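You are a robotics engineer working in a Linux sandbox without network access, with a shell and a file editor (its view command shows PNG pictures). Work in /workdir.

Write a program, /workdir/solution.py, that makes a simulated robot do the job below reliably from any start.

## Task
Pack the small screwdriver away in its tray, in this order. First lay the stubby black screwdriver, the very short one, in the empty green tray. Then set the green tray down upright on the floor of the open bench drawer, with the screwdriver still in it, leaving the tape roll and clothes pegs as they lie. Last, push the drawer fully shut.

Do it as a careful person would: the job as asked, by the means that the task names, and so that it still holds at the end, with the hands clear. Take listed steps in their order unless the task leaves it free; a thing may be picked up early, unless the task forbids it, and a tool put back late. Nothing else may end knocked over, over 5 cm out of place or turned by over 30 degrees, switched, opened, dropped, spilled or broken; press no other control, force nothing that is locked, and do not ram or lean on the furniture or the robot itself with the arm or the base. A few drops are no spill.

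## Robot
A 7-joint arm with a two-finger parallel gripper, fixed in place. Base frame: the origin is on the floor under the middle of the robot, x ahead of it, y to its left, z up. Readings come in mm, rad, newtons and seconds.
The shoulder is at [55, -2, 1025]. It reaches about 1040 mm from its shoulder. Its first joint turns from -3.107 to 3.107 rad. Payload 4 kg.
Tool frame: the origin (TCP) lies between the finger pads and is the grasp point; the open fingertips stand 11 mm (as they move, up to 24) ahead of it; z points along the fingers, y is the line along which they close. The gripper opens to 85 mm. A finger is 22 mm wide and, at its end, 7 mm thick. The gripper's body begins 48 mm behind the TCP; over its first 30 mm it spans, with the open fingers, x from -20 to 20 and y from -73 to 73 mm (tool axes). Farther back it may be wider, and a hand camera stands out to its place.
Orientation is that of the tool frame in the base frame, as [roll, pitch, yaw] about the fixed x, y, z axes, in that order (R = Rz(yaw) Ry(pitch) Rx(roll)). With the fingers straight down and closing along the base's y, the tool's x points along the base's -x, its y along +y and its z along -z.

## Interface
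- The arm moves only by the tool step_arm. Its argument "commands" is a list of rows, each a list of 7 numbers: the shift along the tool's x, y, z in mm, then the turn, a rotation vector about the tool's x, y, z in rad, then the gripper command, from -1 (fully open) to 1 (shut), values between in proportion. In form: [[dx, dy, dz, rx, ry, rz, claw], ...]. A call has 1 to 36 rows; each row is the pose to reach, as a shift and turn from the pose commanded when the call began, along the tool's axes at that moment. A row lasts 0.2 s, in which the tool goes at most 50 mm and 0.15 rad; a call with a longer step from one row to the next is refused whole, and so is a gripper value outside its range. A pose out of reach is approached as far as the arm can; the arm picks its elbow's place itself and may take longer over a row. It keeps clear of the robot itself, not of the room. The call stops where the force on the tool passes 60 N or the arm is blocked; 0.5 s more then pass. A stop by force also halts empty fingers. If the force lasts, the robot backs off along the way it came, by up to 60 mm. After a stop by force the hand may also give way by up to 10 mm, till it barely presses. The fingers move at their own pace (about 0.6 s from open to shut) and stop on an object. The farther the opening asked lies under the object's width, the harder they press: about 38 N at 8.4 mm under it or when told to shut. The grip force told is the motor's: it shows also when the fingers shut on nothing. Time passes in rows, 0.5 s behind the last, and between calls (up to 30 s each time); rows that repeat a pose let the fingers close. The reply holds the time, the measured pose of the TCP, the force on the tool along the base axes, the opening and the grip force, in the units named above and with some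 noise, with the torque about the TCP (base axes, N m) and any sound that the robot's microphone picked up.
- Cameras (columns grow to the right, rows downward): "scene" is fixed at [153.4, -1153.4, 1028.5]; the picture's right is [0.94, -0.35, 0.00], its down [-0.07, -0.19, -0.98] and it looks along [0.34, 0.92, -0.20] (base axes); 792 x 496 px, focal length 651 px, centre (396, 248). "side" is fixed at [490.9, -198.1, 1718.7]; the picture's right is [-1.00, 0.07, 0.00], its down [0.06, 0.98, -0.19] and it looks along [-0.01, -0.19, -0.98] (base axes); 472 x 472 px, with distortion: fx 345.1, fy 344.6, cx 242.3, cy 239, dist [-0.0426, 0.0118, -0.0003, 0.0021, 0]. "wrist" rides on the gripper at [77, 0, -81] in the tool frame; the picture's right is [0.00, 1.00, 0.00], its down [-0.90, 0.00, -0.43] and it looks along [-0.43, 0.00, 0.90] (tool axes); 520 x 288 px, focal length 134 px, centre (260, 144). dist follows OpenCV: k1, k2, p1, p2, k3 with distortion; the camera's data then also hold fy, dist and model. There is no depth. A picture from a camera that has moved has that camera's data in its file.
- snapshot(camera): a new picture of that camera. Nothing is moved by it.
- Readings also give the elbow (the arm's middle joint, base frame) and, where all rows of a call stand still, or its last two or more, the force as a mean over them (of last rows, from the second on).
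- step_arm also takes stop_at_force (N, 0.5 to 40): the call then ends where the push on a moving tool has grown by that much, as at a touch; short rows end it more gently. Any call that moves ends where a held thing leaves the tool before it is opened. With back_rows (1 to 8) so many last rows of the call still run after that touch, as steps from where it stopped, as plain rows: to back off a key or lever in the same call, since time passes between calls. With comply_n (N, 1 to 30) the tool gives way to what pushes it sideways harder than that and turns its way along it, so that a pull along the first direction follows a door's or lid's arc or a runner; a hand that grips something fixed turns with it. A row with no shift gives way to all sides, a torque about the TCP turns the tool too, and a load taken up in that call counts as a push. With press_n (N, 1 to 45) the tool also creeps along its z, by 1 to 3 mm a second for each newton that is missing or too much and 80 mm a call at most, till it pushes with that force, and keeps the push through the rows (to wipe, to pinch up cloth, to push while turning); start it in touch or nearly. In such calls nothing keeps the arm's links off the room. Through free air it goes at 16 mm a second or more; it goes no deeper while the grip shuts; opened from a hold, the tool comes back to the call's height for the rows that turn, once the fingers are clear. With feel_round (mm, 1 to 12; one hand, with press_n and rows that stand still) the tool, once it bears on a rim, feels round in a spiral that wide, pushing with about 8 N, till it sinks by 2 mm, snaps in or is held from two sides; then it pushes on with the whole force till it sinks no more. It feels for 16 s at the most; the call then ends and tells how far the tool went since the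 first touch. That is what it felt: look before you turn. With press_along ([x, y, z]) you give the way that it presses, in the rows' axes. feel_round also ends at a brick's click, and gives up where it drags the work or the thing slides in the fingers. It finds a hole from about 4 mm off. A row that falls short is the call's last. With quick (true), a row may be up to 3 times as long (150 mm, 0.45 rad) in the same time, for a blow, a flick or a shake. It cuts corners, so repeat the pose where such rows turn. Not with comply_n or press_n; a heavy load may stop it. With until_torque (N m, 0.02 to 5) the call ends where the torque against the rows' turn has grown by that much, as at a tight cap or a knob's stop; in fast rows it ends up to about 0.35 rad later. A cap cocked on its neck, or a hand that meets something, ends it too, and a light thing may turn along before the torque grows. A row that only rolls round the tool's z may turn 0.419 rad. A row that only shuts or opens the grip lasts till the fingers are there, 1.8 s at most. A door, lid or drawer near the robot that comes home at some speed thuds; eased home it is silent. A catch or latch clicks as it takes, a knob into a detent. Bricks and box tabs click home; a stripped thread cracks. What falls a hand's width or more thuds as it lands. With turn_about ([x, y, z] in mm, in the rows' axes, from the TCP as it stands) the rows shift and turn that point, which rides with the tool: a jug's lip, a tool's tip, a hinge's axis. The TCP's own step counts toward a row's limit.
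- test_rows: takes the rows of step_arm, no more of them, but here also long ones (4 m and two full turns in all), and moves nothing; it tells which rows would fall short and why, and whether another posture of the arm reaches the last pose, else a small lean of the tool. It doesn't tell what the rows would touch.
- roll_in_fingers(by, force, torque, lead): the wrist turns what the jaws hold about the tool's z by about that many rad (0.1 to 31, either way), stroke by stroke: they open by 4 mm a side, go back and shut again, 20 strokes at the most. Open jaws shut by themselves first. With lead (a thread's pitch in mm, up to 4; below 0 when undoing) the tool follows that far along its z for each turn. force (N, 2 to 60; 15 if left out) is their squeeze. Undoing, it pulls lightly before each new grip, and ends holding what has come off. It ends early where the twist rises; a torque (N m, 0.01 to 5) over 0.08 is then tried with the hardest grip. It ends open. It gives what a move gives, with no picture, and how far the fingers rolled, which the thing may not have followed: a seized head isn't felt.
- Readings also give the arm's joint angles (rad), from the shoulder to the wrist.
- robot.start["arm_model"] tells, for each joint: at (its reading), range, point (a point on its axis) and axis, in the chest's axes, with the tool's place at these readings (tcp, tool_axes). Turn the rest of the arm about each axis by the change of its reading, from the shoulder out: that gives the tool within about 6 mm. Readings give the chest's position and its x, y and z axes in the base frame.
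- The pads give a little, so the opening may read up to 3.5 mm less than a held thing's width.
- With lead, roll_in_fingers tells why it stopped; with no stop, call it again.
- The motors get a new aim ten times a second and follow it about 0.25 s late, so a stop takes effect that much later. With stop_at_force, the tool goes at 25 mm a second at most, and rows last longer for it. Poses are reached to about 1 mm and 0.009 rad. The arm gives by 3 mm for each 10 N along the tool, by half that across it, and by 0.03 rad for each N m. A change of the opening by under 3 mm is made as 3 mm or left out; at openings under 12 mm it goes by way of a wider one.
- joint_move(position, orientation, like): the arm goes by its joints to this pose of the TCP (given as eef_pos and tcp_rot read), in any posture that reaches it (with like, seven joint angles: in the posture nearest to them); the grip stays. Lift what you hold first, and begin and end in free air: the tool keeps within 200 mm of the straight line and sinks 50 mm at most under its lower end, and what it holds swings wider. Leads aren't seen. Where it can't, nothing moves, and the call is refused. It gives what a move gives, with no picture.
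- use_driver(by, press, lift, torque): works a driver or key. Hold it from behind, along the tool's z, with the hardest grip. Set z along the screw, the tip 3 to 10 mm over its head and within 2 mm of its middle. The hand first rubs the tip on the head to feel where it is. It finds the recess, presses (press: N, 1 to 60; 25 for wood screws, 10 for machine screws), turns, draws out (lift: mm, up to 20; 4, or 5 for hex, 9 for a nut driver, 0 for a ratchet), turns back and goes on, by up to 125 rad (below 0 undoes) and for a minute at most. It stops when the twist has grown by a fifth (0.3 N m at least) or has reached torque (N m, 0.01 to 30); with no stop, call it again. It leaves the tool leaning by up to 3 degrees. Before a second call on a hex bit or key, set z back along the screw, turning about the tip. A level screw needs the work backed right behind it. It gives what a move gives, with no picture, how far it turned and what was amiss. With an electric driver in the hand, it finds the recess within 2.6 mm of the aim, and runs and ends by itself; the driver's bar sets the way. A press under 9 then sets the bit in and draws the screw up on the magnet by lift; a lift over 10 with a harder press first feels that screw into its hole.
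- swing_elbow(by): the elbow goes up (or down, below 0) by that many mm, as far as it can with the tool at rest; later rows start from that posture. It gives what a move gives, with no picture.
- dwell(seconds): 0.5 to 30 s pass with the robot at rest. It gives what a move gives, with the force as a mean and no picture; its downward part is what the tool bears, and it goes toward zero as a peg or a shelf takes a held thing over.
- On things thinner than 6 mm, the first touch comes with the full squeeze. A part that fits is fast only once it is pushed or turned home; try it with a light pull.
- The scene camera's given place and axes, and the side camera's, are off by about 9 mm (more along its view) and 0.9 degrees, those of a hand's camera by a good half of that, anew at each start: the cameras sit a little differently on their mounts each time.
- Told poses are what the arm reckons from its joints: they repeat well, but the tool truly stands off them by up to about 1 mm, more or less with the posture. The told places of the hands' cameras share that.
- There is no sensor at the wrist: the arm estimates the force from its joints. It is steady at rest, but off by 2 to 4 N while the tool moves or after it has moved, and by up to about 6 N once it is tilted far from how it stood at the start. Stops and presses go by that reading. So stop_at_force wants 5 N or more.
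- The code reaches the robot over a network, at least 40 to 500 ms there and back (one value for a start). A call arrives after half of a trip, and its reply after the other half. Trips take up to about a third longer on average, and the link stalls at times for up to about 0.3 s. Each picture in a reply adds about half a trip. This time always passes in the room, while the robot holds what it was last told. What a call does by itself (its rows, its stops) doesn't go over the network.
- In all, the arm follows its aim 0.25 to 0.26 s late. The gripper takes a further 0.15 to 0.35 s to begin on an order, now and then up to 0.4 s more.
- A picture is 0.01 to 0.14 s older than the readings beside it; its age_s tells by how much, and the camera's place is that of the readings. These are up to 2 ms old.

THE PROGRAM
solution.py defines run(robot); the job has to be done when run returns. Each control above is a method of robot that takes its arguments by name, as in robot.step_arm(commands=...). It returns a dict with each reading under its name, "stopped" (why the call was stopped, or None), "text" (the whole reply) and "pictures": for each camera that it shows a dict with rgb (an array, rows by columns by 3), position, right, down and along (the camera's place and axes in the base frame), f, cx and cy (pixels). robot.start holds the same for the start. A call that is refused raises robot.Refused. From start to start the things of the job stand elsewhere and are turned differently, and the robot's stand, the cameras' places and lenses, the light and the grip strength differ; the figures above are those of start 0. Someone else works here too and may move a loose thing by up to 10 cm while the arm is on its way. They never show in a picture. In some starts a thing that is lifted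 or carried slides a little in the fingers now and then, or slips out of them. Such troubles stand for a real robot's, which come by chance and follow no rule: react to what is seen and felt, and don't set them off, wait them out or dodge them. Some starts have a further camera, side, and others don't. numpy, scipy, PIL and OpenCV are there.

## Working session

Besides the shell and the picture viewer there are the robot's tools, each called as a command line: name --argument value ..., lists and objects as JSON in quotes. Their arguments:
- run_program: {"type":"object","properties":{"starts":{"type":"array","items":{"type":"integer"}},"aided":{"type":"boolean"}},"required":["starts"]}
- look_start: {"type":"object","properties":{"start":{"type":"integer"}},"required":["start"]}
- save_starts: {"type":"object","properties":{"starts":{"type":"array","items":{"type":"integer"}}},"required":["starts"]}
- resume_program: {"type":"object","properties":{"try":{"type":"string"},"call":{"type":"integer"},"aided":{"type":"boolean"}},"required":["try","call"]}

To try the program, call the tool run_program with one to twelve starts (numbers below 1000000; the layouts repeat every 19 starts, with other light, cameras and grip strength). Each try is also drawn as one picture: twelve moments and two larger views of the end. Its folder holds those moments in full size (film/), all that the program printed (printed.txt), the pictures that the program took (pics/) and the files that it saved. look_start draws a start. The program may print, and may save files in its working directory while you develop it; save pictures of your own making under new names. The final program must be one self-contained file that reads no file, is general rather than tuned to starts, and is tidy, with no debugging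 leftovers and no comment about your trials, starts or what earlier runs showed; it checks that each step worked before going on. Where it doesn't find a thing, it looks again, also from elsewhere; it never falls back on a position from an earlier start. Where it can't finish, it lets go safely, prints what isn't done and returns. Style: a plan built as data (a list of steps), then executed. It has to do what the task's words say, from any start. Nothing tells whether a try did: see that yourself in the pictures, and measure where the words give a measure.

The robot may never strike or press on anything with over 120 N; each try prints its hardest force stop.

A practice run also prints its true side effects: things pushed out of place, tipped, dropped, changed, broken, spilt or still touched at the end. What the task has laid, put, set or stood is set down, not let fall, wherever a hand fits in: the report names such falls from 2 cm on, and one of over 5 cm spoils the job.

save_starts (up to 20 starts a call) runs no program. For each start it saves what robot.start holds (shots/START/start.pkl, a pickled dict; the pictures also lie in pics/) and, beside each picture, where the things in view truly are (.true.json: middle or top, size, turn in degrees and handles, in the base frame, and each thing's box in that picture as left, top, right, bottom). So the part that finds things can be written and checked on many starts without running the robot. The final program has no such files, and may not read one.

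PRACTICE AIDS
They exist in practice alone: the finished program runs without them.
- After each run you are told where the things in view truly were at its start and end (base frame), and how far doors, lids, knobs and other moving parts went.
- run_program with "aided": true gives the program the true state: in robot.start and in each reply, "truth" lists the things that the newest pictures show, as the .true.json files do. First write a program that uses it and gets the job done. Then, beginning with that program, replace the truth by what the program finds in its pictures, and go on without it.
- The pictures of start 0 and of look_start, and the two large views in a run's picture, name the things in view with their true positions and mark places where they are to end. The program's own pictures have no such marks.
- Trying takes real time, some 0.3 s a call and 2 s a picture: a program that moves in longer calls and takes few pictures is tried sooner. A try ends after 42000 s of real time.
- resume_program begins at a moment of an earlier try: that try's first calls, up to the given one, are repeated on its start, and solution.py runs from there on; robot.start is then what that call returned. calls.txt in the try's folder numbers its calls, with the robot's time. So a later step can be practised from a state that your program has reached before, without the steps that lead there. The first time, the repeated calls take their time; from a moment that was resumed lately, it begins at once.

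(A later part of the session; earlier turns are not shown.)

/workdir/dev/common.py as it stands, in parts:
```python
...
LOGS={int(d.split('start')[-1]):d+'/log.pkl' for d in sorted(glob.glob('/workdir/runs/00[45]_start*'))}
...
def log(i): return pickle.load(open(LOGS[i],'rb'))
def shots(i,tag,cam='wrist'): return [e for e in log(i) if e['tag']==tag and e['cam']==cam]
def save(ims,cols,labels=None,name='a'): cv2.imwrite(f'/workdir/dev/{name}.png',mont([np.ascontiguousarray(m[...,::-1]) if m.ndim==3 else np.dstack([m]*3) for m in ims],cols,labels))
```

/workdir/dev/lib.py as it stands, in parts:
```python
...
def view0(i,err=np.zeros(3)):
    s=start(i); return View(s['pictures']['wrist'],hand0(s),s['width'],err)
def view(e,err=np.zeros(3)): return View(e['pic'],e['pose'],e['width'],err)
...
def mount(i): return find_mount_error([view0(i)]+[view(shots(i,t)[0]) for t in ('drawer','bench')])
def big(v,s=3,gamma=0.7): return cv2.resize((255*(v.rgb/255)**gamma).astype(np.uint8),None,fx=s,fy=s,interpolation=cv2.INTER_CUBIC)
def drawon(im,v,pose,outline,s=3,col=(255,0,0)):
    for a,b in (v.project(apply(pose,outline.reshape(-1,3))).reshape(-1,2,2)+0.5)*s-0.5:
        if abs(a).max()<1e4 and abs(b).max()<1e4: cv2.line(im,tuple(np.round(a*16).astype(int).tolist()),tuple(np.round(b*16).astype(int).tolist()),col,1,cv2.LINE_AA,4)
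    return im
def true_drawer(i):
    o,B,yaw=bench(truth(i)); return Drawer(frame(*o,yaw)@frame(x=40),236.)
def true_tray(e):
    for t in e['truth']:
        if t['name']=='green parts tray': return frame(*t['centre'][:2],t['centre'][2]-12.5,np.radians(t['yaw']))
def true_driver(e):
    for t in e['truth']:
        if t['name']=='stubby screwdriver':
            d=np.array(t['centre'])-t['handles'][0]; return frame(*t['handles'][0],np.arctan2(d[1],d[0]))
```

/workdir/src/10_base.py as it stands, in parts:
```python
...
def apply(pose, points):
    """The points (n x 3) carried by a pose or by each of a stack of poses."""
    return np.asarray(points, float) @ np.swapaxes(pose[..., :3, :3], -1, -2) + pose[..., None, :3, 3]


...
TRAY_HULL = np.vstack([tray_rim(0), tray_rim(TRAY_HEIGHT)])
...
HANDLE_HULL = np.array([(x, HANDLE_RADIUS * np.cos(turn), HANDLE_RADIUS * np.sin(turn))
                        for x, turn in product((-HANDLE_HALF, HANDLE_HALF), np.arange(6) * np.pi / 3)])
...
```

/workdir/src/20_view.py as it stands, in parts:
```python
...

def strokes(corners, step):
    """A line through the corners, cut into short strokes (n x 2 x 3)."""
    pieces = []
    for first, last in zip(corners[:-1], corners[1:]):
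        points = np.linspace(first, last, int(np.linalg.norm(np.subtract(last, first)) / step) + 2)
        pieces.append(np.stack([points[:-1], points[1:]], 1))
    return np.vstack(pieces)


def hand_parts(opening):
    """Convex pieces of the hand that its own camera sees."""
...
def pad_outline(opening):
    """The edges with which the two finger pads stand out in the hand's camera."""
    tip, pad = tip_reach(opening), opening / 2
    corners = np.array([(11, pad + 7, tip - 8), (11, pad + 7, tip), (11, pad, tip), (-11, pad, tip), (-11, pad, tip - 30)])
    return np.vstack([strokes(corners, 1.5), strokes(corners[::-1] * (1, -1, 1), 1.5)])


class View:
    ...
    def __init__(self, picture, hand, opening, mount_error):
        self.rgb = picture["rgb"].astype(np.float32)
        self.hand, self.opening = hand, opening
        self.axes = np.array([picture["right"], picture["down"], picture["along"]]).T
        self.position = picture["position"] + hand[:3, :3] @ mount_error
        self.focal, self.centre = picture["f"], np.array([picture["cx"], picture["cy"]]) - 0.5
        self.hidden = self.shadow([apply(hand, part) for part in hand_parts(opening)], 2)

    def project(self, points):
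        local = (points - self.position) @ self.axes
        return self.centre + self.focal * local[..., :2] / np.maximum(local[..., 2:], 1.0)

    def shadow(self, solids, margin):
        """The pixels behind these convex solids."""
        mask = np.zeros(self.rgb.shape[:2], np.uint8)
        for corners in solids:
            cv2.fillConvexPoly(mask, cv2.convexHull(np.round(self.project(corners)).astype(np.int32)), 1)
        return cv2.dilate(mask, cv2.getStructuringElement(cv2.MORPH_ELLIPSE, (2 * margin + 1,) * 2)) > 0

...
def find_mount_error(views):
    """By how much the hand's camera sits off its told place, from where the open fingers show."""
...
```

View /workdir/dev/a.png

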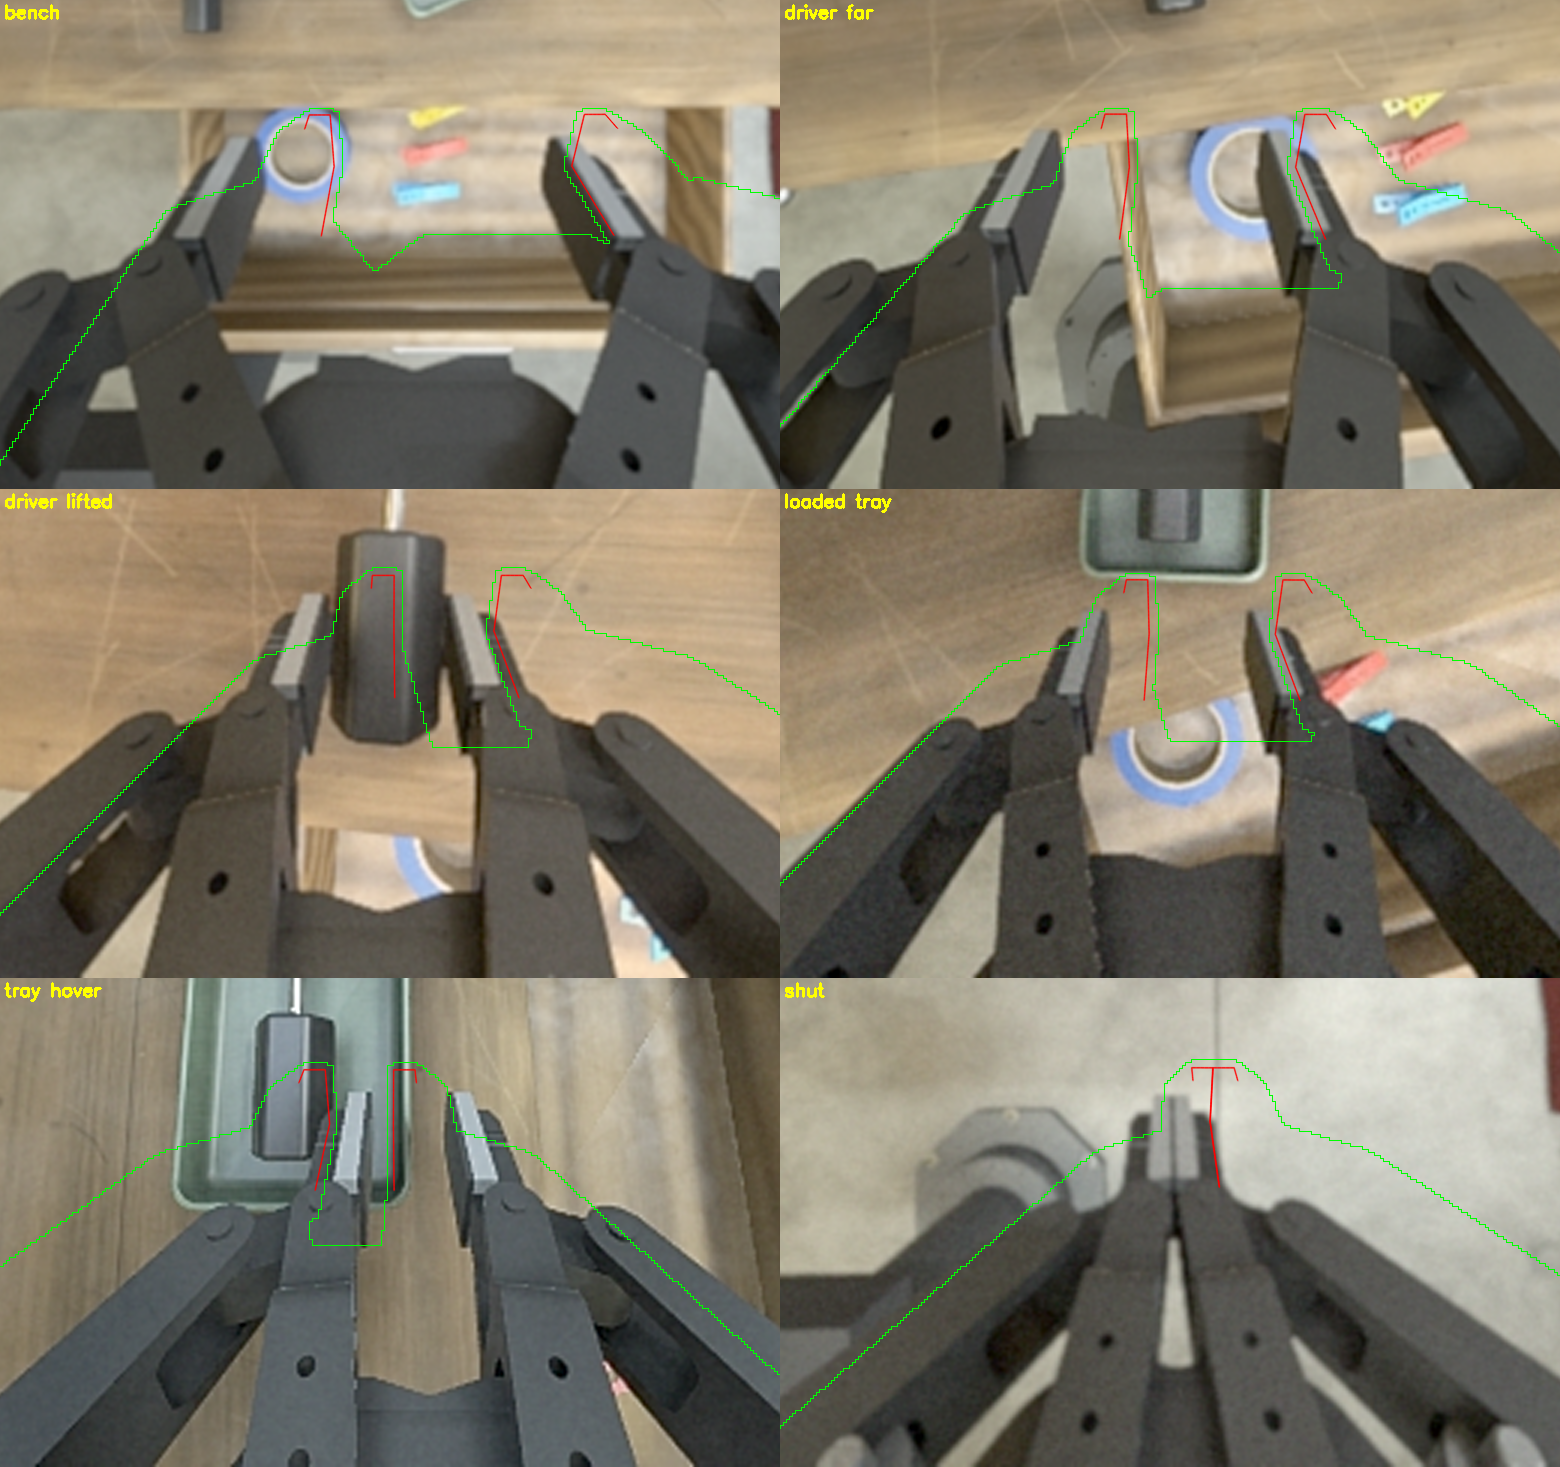

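```bash
cd /workdir && sed -i 's/return np.vstack(\[strokes(corners, 1.5), strokes(corners\[::-1\] \* (1, -1, 1), 1.5)\])/return np.vstack([strokes(corners[::-1], 1.5), strokes(corners * (1, -1, 1), 1.5)])/' src/20_view.py && cd dev && cat > t_mount.py <<'E'
from lib import *
ims=[];lab=[]
for i in sorted(LOGS):
    t0=time.time(); m=mount(i); print(i,m,*[find_mount_error([v]) -m for v in [view0(i)]+[view(shots(i,t)[0]) for t in ('drawer','bench')]],round(time.time()-t0,2))
for i,tag in zip((1,2,3,4,5,9),('bench','driver far','driver lifted','loaded tray','tray hover','shut')):
    v=view(shots(i,tag)[0],mount(i))
    im=drawon(big(v),v,v.hand,pad_outline(v.opening))
    h=cv2.resize(v.hidden.astype(np.uint8),None,fx=3,fy=3,interpolation=0)
    im[cv2.morphologyEx(h,cv2.MORPH_GRADIENT,np.ones((2,2),np.uint8))>0]=(0,255,0)
    ims.append(im[375:,390:1170]); lab.append(tag)
save(ims,2,lab)
E
python t_mount.py
```

```text
0 [ 5.4 -2.1 -8.1] [-0.6  0.  -1.1] [ 5.3 -2.7 -8.1] [-0.9  0.1 -0.2] 0.42
1 [ 3.5 -3.7 -3.3] [1.1 0.4 0.4] [ 5.2 -3.7 -5.4] [-0.2 -0.9  0.6] 0.43
2 [0.5 3.1 5.2] [-0.3  0.1 -0. ] [ 6.  -2.8 -5. ] [ 1.  -0.8  0.5] 0.43
3 [-6.1  0.5  6.4] [-0.4  0.1 -0.4] [ 0.2 -0.5 -0.2] [-0.2 -0.1  0.2] 0.48
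4 [ 5.3 -2.3 -2.9] [-0.5  0.1 -0.7] [ 6.5 -2.9 -6.7] [-0.2  0.3 -0.2] 0.42
5 [-0.2 -5.5  3.3] [ 0.4 -0.1  0. ] [ 5.6 -3.3 -4.3] [ 0.3 -0.4  0.7] 0.44
6 [ 2.   5.8 -3.2] [-1.1 -0.1  0.2] [-0.2  0.6 -0.9] [ 0.3  0.6 -0.6] 0.4
7 [ 1.8 -3.3  1.3] [-0.2  0.1  0.1] [ 5.9 -4.1 -5.5] [ 0.1 -1.   0.7] 0.44
8 [-4.5  0.3 -4.7] [-0.2  0.3  0.4] [ 6.1 -2.4 -6. ] [-0.7  0.9 -0.6] 0.44
9 [ 3.1 -1.5 -0.3] [-0.7  0.   0.3] [ 5.3 -2.6 -7.6] [-1.   0.5  0. ] 0.46
10 [-2.9  3.7 -2.8] [-0.7  0.2  0.1] [ 4.6 -1.  -3.9] [-0.4  1.2 -0.4] 0.44
11 [-1.2 -6.3  2.5] [ 0.1 -0.1 -0.1] [-1.1 -0.3 -1. ] [-1.1 -0.  -0.3] 0.42
12 [ 2.4 -3.  -7. ] [-0.1  0.1  0.5] [ 13.5  -5.8 -15.9] [-0.8  1.6  0. ] 0.45
18 [0.1 5.1 1.5] [ 1.4 -0.3  0.2] [ 0.2  1.5 -0.2] [-0.5  1.5  0.2] 0.43
```

View /workdir/dev/a.png

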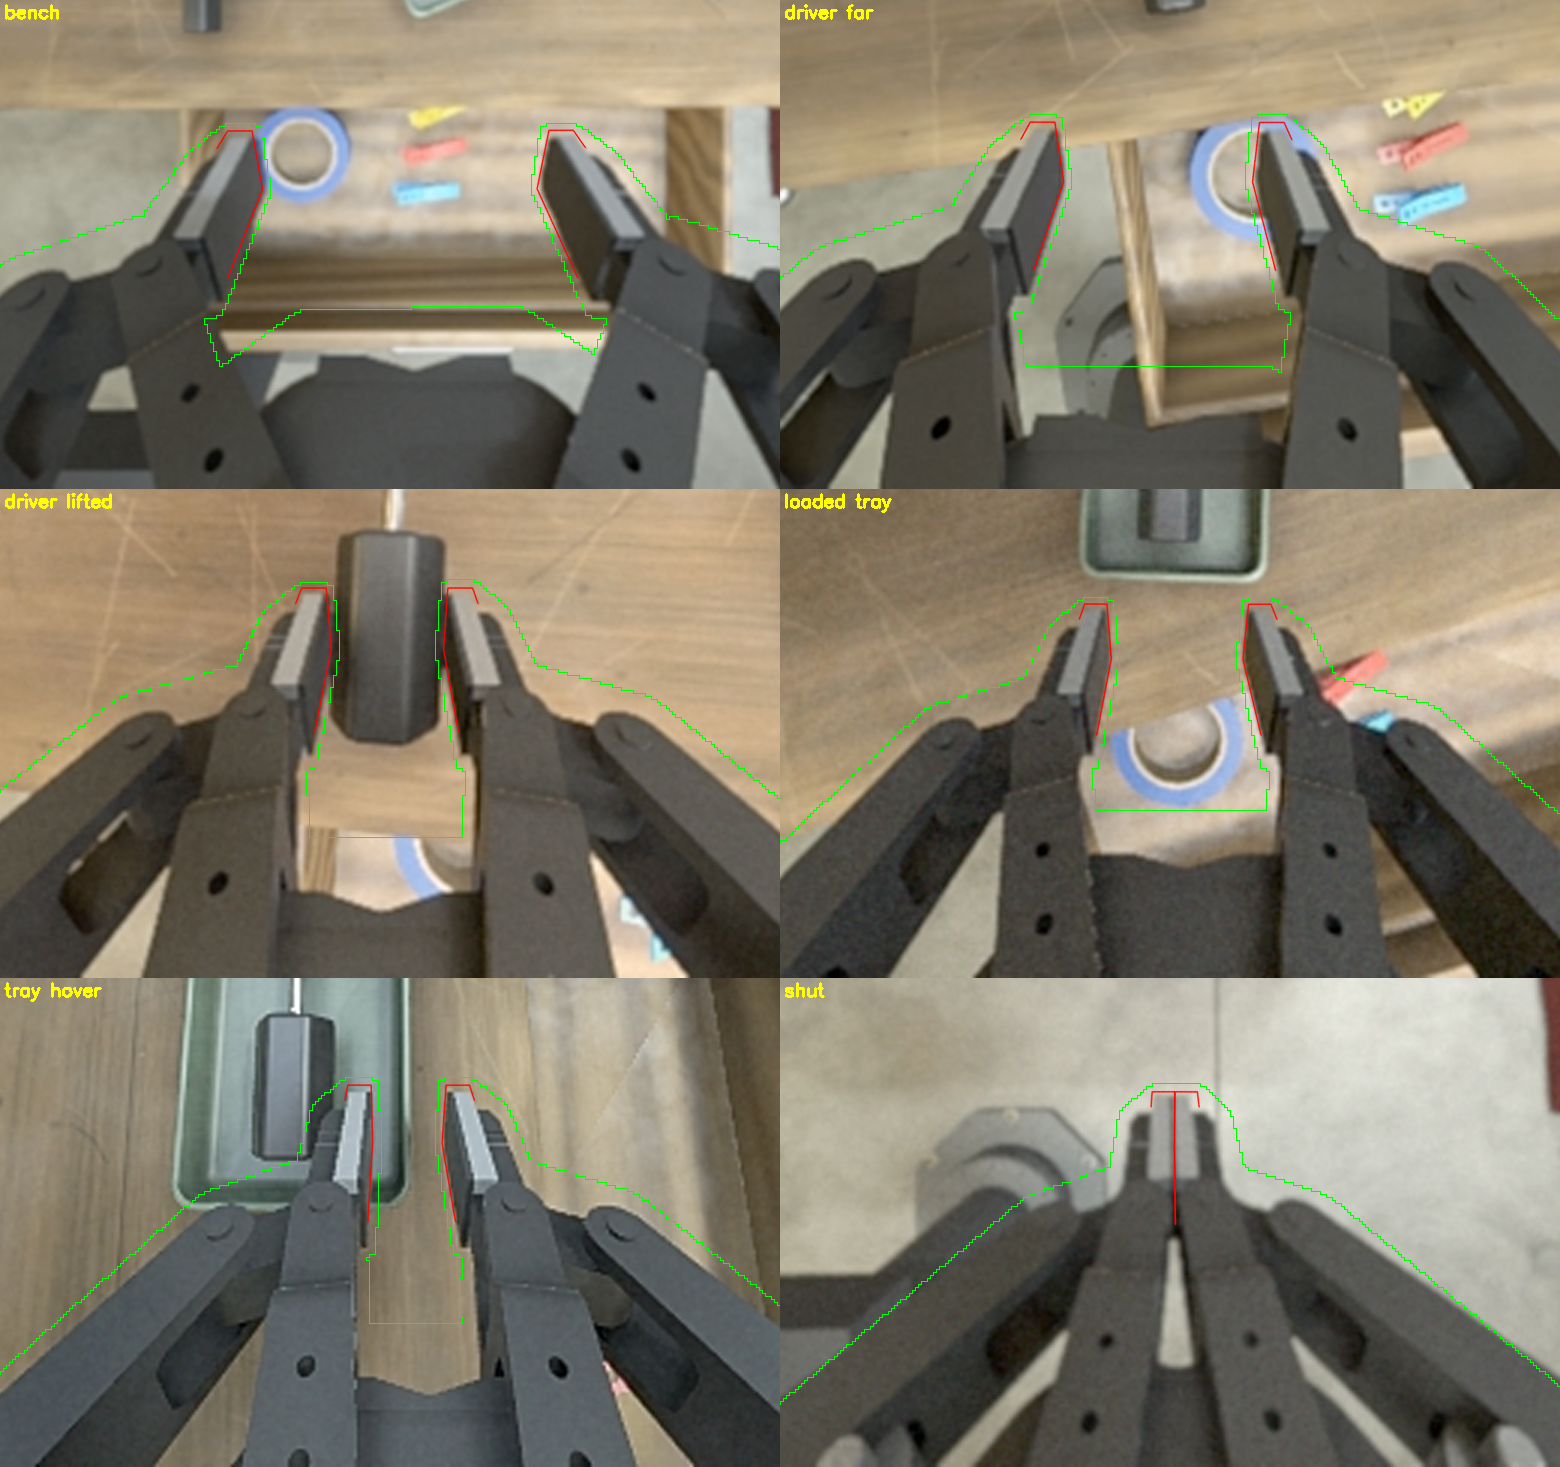

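```bash
cd /workdir/dev && cat > t_col.py <<'E'
from lib import *
import matplotlib; matplotlib.use('Agg'); import matplotlib.pyplot as plt
E
python -c "import matplotlib" ; cat > t_col.py <<'E'
from lib import *
def er(m,k): return cv2.erode(m.astype(np.uint8),np.ones((2*k+1,)*2,np.uint8))>0
def st(v,m):
    m=m&~v.hidden
    if m.sum()<10: return ' '*26
    c=cv2.GaussianBlur(v.rgb,(0,0),0.7)[m]+6
    a=100*np.log(c[:,0]/c[:,1]); b=100*np.log(c[:,1]/c[:,2])
    return f"L{np.median(c[:,1]):4.0f} {np.median(a):4.0f}±{a.std():<3.0f}{np.median(b):4.0f}±{b.std():<3.0f} |"
def quad(x0,x1,y0,y1,z): return np.array([(x,y,z) for x in (x0,x1) for y in (y0,y1)],float)
print(' '*18+'wood                  tray                  handle                floor    hand')
for i in sorted(LOGS):
    D=true_drawer(i).pose
    for tag in ('bench','loaded tray','stowed'):
        E=shots(i,tag)
        if not E: continue
        e=E[-1]; v=view(e,mount(i)); T=true_tray(e); S=true_driver(e)
        mt=v.shadow([apply(T,TRAY_HULL)],0); ms=v.shadow([apply(S,HANDLE_HULL)],0)
        mw=v.shadow([apply(D,quad(250,520,-360,400,750))],0)&er(~mt&~ms,3)
        mf=v.shadow([apply(D,quad(-100,150,350,600,650))],0)
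        hd=er(v.hidden,14); hid=v.hidden
        s=st(v,mw)+st(v,er(mt&~ms,2))+st(v,er(ms,1))+st(v,mf); v.hidden=hid&False
        print(f'{i:2} {tag:12}',s,st(v,hd))
E
python t_col.py
```

```text
                  wood                  tray                  handle                floor    hand
 0 bench        L 134   14±2    24±3   |L 185  -14±2     8±6   |L  77   -2±4     4±7   |L 155    2±1    18±1   | L  51   -2±4     4±8   |
 1 bench        L 140   14±1    26±3   |L 194  -12±1     7±5   |L  77   -1±5     5±8   |L 145    1±1    16±2   | L  48   -2±4     4±7   |
 1 loaded tray  L 125   14±2    26±3   |L 148  -12±3     5±7   |L 111   -6±2    -2±4   |                           L  45   -1±7     3±13  |
 1 stowed       L 162   14±1    26±3   |L 162  -12±2     9±4   |L 117   -6±3     1±3   |L 144    2±2    20±4   | L  51   -2±3     5±6   |
 2 bench        L 136   15±1    30±2   |L 165  -12±1    14±3   |L  77   -2±4     7±6   |L 143    0±0    17±1   | L  48   -1±3     9±7   |
 2 loaded tray  L 141   15±1    30±2   |L 150  -11±2    12±6   |L 108   -5±2     3±5   |                           L  48    0±6     9±11  |
 2 stowed       L 134   15±1    31±3   |L 143  -10±2    11±4   |L 102   -5±2     3±4   |L 125    1±3    20±5   | L  43   -1±3     9±5   |
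 3 bench        L 157   21±2    31±3   |L 222   -4±2    12±6   |L  86    7±4    12±7   |L 159   11±1    25±1   | L  58    6±4    11±8   |
 3 loaded tray  L 146   21±2    31±4   |L 170   -4±3    12±9   |L 127    1±2     5±4   |                           L  57    5±6     8±10  |
 3 stowed       L 179   21±1    31±3   |L 195   -5±2    12±4   |L 127    1±2     5±4   |L 160   12±3    28±5   | L  57    6±3    11±6   |
 4 bench        L 125   17±2    29±3   |L 130  -11±2    14±3   |L  72    1±5     6±7   |L 133    4±1    19±2   | L  43    2±4     9±8   |
 4 loaded tray  L 128   17±2    29±3   |L 126  -10±3    11±8   |L  89   -4±3     1±6   |L 126    3±1    21±1   | L  44    3±7    10±13  |
 4 stowed       L 134   17±1    29±3   |L 133   -9±2     9±5   |L 103   -3±3     2±4   |L 126    4±2    22±4   | L  43    1±4     8±7   |
 5 bench        L 116   11±1    25±3   |L 160  -18±4    10±8   |L  69   -6±5     3±7   |L 134   -3±1    16±2   | L  42   -6±5     3±8   |
 5 loaded tray  L 113   11±1    25±2   |L 138  -17±4     4±8   |L 117  -11±2    -3±4   |                           L  49   -9±7    -3±10  |
 5 stowed       L 118   11±1    26±3   |L 122  -17±3     5±5   |L  84  -11±4    -3±4   |L 116   -2±3    18±6   | L  37   -6±4     4±6   |
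 6 bench        L 117   13±2    26±3   |L 149  -15±3    11±7   |L  70   -3±4     3±6   |L 137   -0±1    17±2   | L  46   -3±4     4±8   |
 6 loaded tray  L 119   13±1    26±3   |L 114  -15±3     7±7   |L  77   -9±3    -3±4   |L 152   12±1    25±4   | L  46   -4±7     2±11  |
 6 stowed       L 125   13±1    27±3   |L 108  -13±2    10±5   |L  85   -8±3    -2±4   |L 123    1±2    20±3   | L  41   -3±4     4±7   |
 7 bench        L 129   11±1    26±3   |L 166  -17±2    10±4   |L  75   -5±7     5±9   |L 140   -2±1    18±2   | L  50   -7±4     2±7   |
 7 loaded tray  L 109   11±2    26±3   |L 129  -16±4     6±7   |L  87  -11±3    -2±5   |                           L  38   -7±7     2±12  |
 7 stowed       L 115   11±2    27±3   |L 129  -16±2     6±4   |L  92  -11±4    -2±4   |L 112   -1±3    21±6   | L  38   -7±4     3±6   |
 8 bench        L 150   11±1    28±3   |L 189  -15±2    14±5   |L  80   -5±4     6±6   |L 143   -2±1    20±2   | L  54   -5±4     5±8   |
 8 loaded tray  L 156   11±1    29±3   |L 168  -14±4    11±9   |L 131   -7±3     2±7   |                           L  55   -5±7     4±13  |
 8 stowed       L 161   11±1    29±3   |L 177  -13±3    10±6   |L 126   -8±2     3±4   |L 135   -1±3    23±6   | L  55   -5±3     5±5   |
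 9 bench        L 158   17±2    30±3   |L 162  -12±2    20±3   |L  87    3±4    10±6   |L 170    4±1    20±2   | L  54    1±4     9±7   |
 9 loaded tray  L 148   16±1    29±2   |L 143   -9±3    14±7   |L 110   -2±3     4±7   |                           L  52    4±6    13±12  |
 9 stowed       L 164   17±1    31±3   |L 184   -8±2    11±4   |L 133   -3±2     4±3   |L 156    5±2    24±4   | L  52    2±3     9±6   |
10 bench        L 139   14±1    24±3   |L 184  -12±2     8±4   |L  74   -3±5    -0±6   |L 145    1±1    15±1   | L  52   -2±4     0±7   |
10 loaded tray  L 135   15±1    25±3   |L 153  -11±3     5±9   |L 118   -5±3    -3±7   |                           L  51   -1±5     0±10  |
10 stowed       L 146   15±1    25±3   |L 152  -11±2     6±6   |L  96   -5±3    -2±5   |L 134    2±3    18±4   | L  49   -2±3     1±6   |
11 bench        L 129   12±2    24±3   |L 184  -15±4     8±9   |L  75   -4±5     3±7   |L 138   -1±1    16±3   | L  52   -6±4     0±8   |
11 loaded tray  L 129   12±1    25±3   |L 147  -13±4     5±9   |L 103   -8±3    -3±6   |L 114    2±1    24±3   | L  49   -4±7     3±11  |
11 stowed       L 144   12±1    24±3   |L 148  -13±3     6±5   |L  99   -8±4    -3±3   |L 127    1±2    21±4   | L  43   -5±3     1±6   |
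12 bench        L 127   16±2    28±3   |L 160  -10±2    11±3   |L  71    1±5     7±7   |L 130    3±1    19±2   | L  44   -0±4     6±7   |
12 loaded tray  L 135   16±2    29±3   |L 147   -9±3     9±8   |L 114   -3±2     2±6   |L 124    3±1    21±1   | L  49    2±6     7±12  |
12 stowed       L 131   16±1    29±3   |L 137   -9±2    11±4   |L 100   -4±2     3±4   |L 118    4±2    21±7   | L  44    0±3     6±6   |
18 bench        L 175   14±1    32±3   |L 241  -11±2    15±7   |L 100   -2±4    10±6   |L 200    0±0    19±1   | L  64   -0±4    12±8   |
18 loaded tray  L 158   14±1    33±3   |L 161  -11±3    13±8   |L 118   -5±2     6±4   |L 156    1±1    23±2   | L  58    0±7    11±11  |
18 stowed       L 167   14±1    32±3   |L 184  -10±2    13±5   |L 128   -5±2     5±5   |L 163    1±2    23±3   | L  56   -1±3    11±6   |Traceback (most recent call last):
  File "<string>", line 1, in <module>
    import matplotlib
ModuleNotFoundError: No module named 'matplotlib'
```

```bash
cd /workdir && python - <<'E'
s=open('src/20_view.py').read()
old="""        self.hidden = self.shadow([apply(hand, part) for part in hand_parts(opening)], 2)
"""
new="""        self.hidden = self.shadow([apply(hand, part) for part in hand_parts(opening)], 2)
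        red, green, blue = np.log(cv2.GaussianBlur(self.rgb, (0, 0), 0.6) + 6).transpose(2, 0, 1)
        grey = cv2.erode(self.hidden.astype(np.uint8), np.ones((25, 25), np.uint8)) > 0
        redness, yellowness = (tint - np.median(tint[grey]) for tint in (red - green, green - blue))
        blind = np.where(self.hidden, np.nan, 0).astype(np.float32)
        self.wood = ramp(redness, 0.04, 0.13) * ramp(redness, 0.42, 0.30) * ramp(yellowness, 0.0, 0.08) * ramp(yellowness, 0.7, 0.5) + blind
        self.green = ramp(0.4 * yellowness - redness, -0.05, 0.13) + blind
        self.dark = -green - 2 * np.clip(yellowness, -0.05, 0.25) + blind
        self.bright = blue + blind
"""
s=s.replace(old,new).replace('''def strokes(''','''def ramp(value, zero, one):
    return np.clip((value - zero) / (one - zero), 0, 1)


def strokes(''')
open('src/20_view.py','w').write(s)
E
cd dev && python -c "
from lib import *
ims=[]
def g(l,a,b): return (255*ramp(np.nan_to_num(l,nan=a),a,b)).astype(np.uint8)
for v in (view0(3),view0(11),view(shots(4,'bench')[0],mount(4)),view(shots(9,'loaded tray')[0],mount(9)),view(shots(3,'tray over drawer')[0],mount(3)),view(shots(5,'stowed')[0],mount(5))):
    ims+=[g(v.wood,0,1),g(v.green,0,1),g(v.dark,-6,-3.5)]
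save(ims,3)
"
```

```text
(no output)
```

View /workdir/dev/a.png

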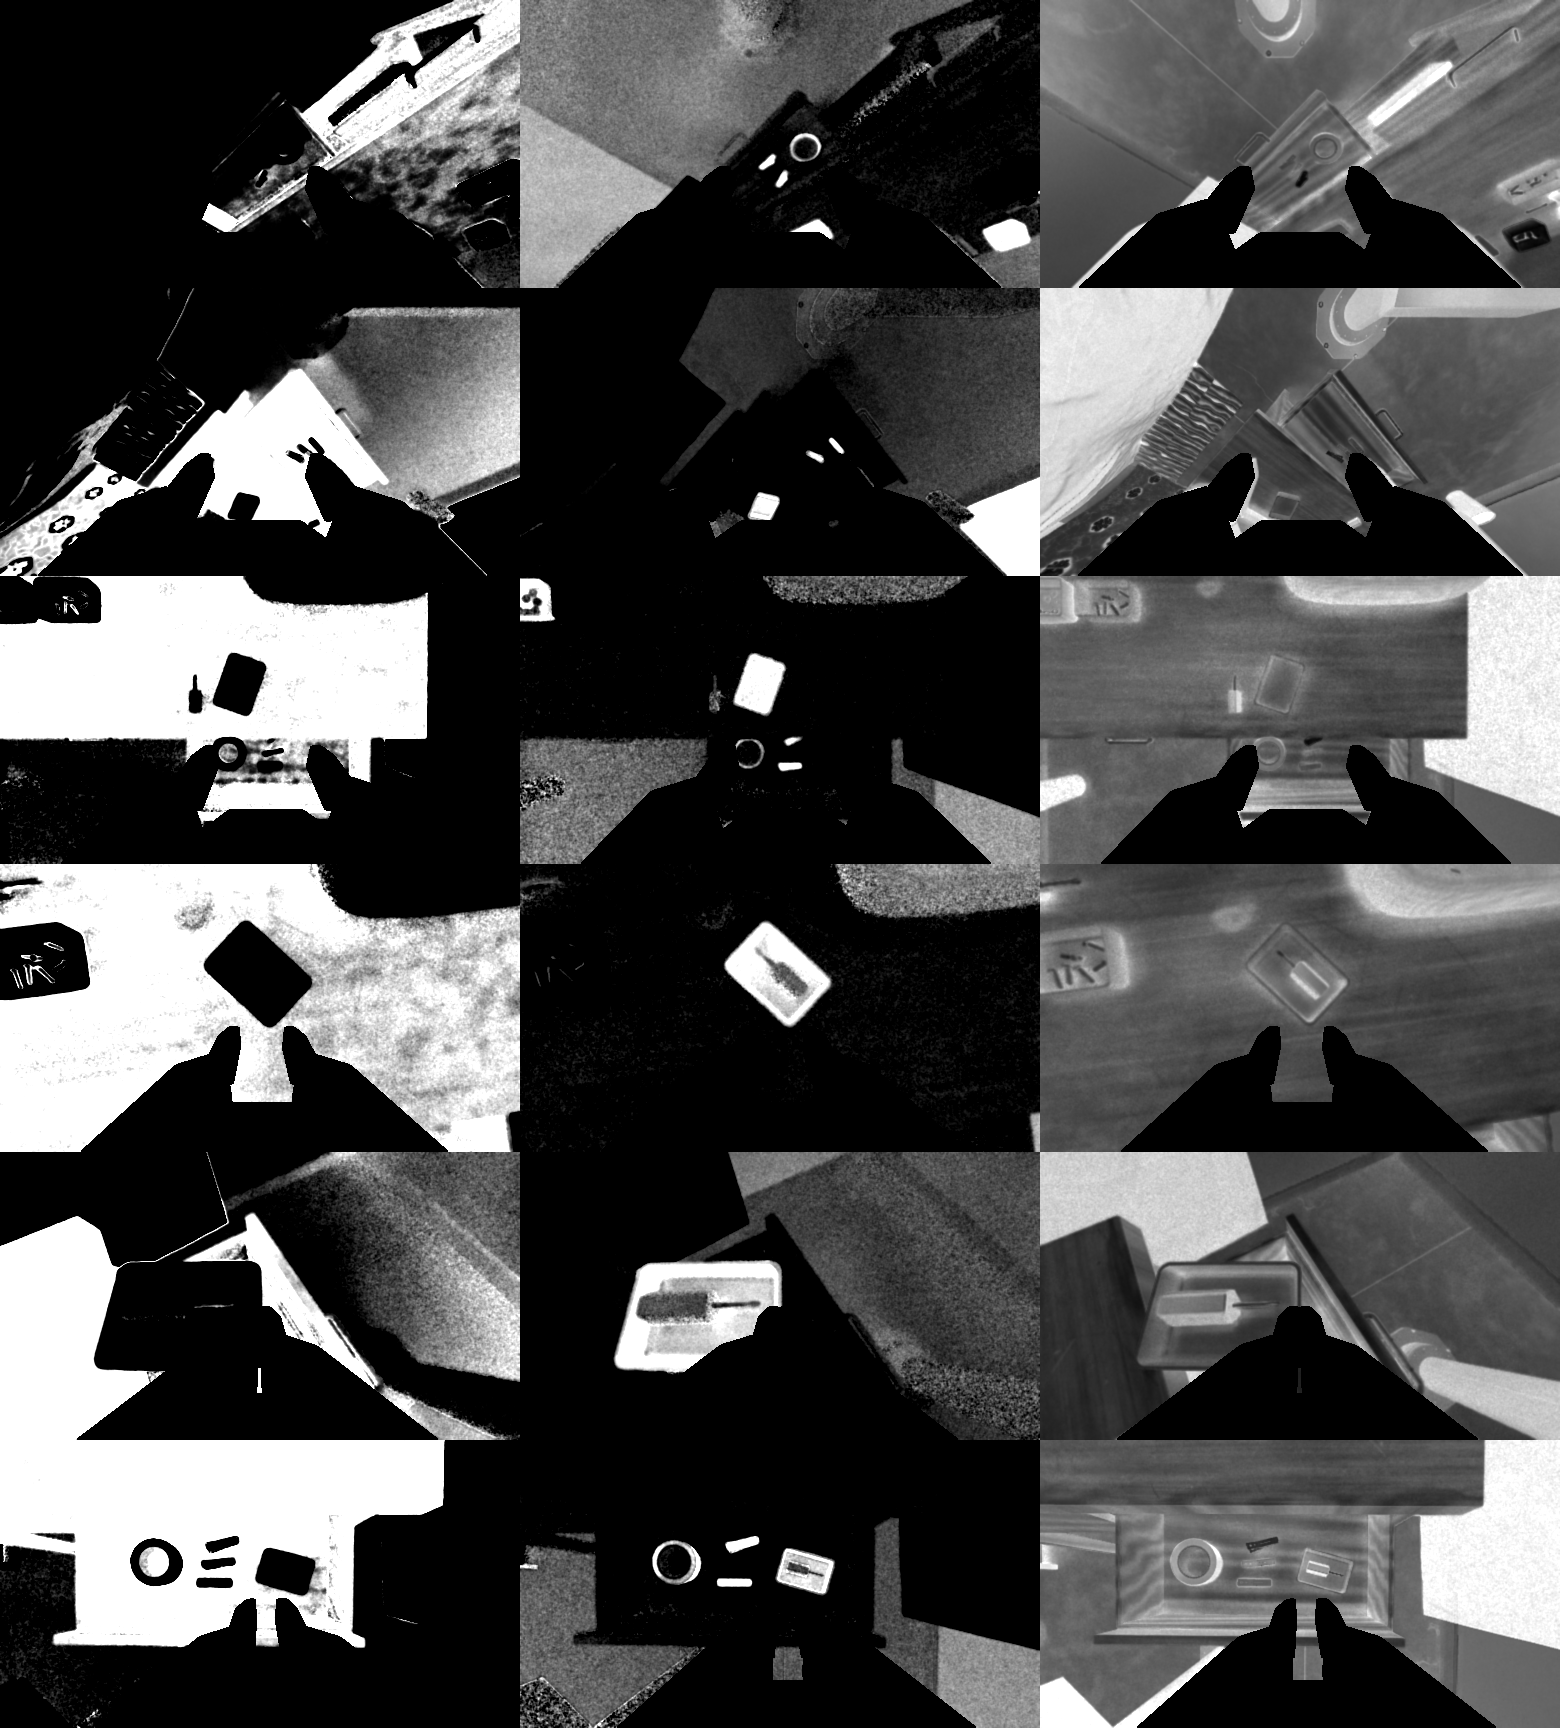

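```bash
cd /workdir && python - <<'E'
s=open('src/20_view.py').read()
a=s.index("        grey = cv2.erode"); b=s.index("    def project")
s=s[:a]+'''        self.tint = wood_tint((red - green)[~self.hidden], (green - blue)[~self.hidden])
        redder, yellower = red - green - self.tint[0], green - blue - self.tint[1]
        blind = np.where(self.hidden, np.nan, 0).astype(np.float32)
        self.wood = window(redder, -0.11, 0.20, 0.07) * window(yellower, -0.26, 0.40, 0.10) + blind
        self.green = ramp(0.4 * yellower - redder, 0.02, 0.22) * window(redder, -0.55, 1, 0.1) * window(yellower, -0.50, 0.25, 0.12) + blind
        self.dark = -green - 2 * np.clip(yellower, -0.30, 0.03) + blind
        self.bright = blue + blind

'''+s[b:]
s=s.replace('''def strokes(''','''def window(value, low, high, flank):
    return ramp(value, low, low + flank) * ramp(value, high, high - flank)


def wood_tint(redness, yellowness):
    """The colour of the wood in this light: the reddest of the common brownish colours."""
    brownish = (yellowness > 0.1) & (yellowness < 0.5)
    levels = np.arange(0.0, 0.36, 0.01)
    shares = np.array([np.mean(brownish & (np.abs(redness - level) < 0.02)) for level in levels])
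    peaks = (shares > 0.03) & (shares >= cv2.dilate(shares, np.ones(7))[:, 0])
    wood = brownish & (np.abs(redness - levels[peaks].max(initial=0.0)) < 0.04)
    return (np.median(redness[wood]), np.median(yellowness[wood])) if wood.any() else (0.15, 0.28)


def strokes(''')
open('src/20_view.py','w').write(s)
E
cd dev && python -c "
from lib import *
ims=[]
for i in sorted(LOGS):
    T=100*np.array([view(e).tint for e in log(i) if e['cam']=='wrist']); print(i,np.median(T,0),T.min(0),T.max(0),100*np.array(view0(i).tint))
print(100*np.array([view0(i).tint for i in range(38)]).T)
def g(l,a,b): return (255*ramp(np.nan_to_num(l,nan=a),a,b)).astype(np.uint8)
for v in (view0(3),view0(11),view(shots(4,'bench')[0],mount(4)),view(shots(9,'loaded tray')[0],mount(9)),view(shots(3,'tray over drawer')[0],mount(3)),view(shots(5,'stowed')[0],mount(5))):
    ims+=[g(v.wood,0,1),g(v.green,0,1),g(v.dark,-5.5,-3)]
save(ims,3)
"
```

```text
0 [14.2 25.1] [14.1 24.9] [14.6 26.7] [17.7 33.1]
1 [14.4 26.8] [13.2 24.3] [19.7 38.6] [13.5 24.7]
2 [15.6 30.7] [14.7 29.6] [20.  43.9] [18.5 37.1]
3 [21.1 32.1] [19.7 29.1] [26.2 43.5] [22.2 35.8]
4 [17.8 30. ] [16.9 28.1] [22.2 40.3] [20.8 37.4]
5 [11.  25.7] [ 9.8 22.8] [14.3 36.1] [12.1 29.4]
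6 [13.8 27. ] [12.  23.5] [18.2 35.9] [17.7 35.5]
7 [11.1 26.4] [10.1 24.8] [15.1 38.9] [11.8 26.7]
8 [11.8 29.2] [11.3 28.1] [16.  38.8] [12.1 30.9]
9 [17.8 32.6] [17.1 30.6] [21.7 40.1] [18.1 31.4]
10 [14.8 25. ] [14.2 23.7] [20.8 37.4] [15.3 26.5]
11 [12.1 24.8] [11.5 24. ] [17.3 35.9] [11.9 25.2]
12 [16.8 29.8] [16.2 28.8] [21.9 40.2] [18.3 33.6]
18 [14.3 33.1] [13.8 30.5] [20.7 45.3] [15.1 36.8]
[[17.7 13.5 18.5 22.2 20.8 12.1 17.7 11.8 12.1 18.1 15.3 11.9 18.3 11.3 15.1 14.4 14.3 11.6 15.1 19.  18.7 14.  11.  19.2 14.7 14.8 16.3 19.1 14.7 13.3 15.9 18.3 15.2
  14.8 19.3 18.6 13.2 14.2]
 [33.1 24.7 37.1 35.8 37.4 29.4 35.5 26.7 30.9 31.4 26.5 25.2 33.6 25.8 28.2 32.  32.6 30.5 36.8 42.3 35.6 26.4 24.1 35.7 29.8 29.2 30.  34.9 23.2 29.1 32.1 34.1 33.
  31.  34.2 37.5 32.  27.1]]
```

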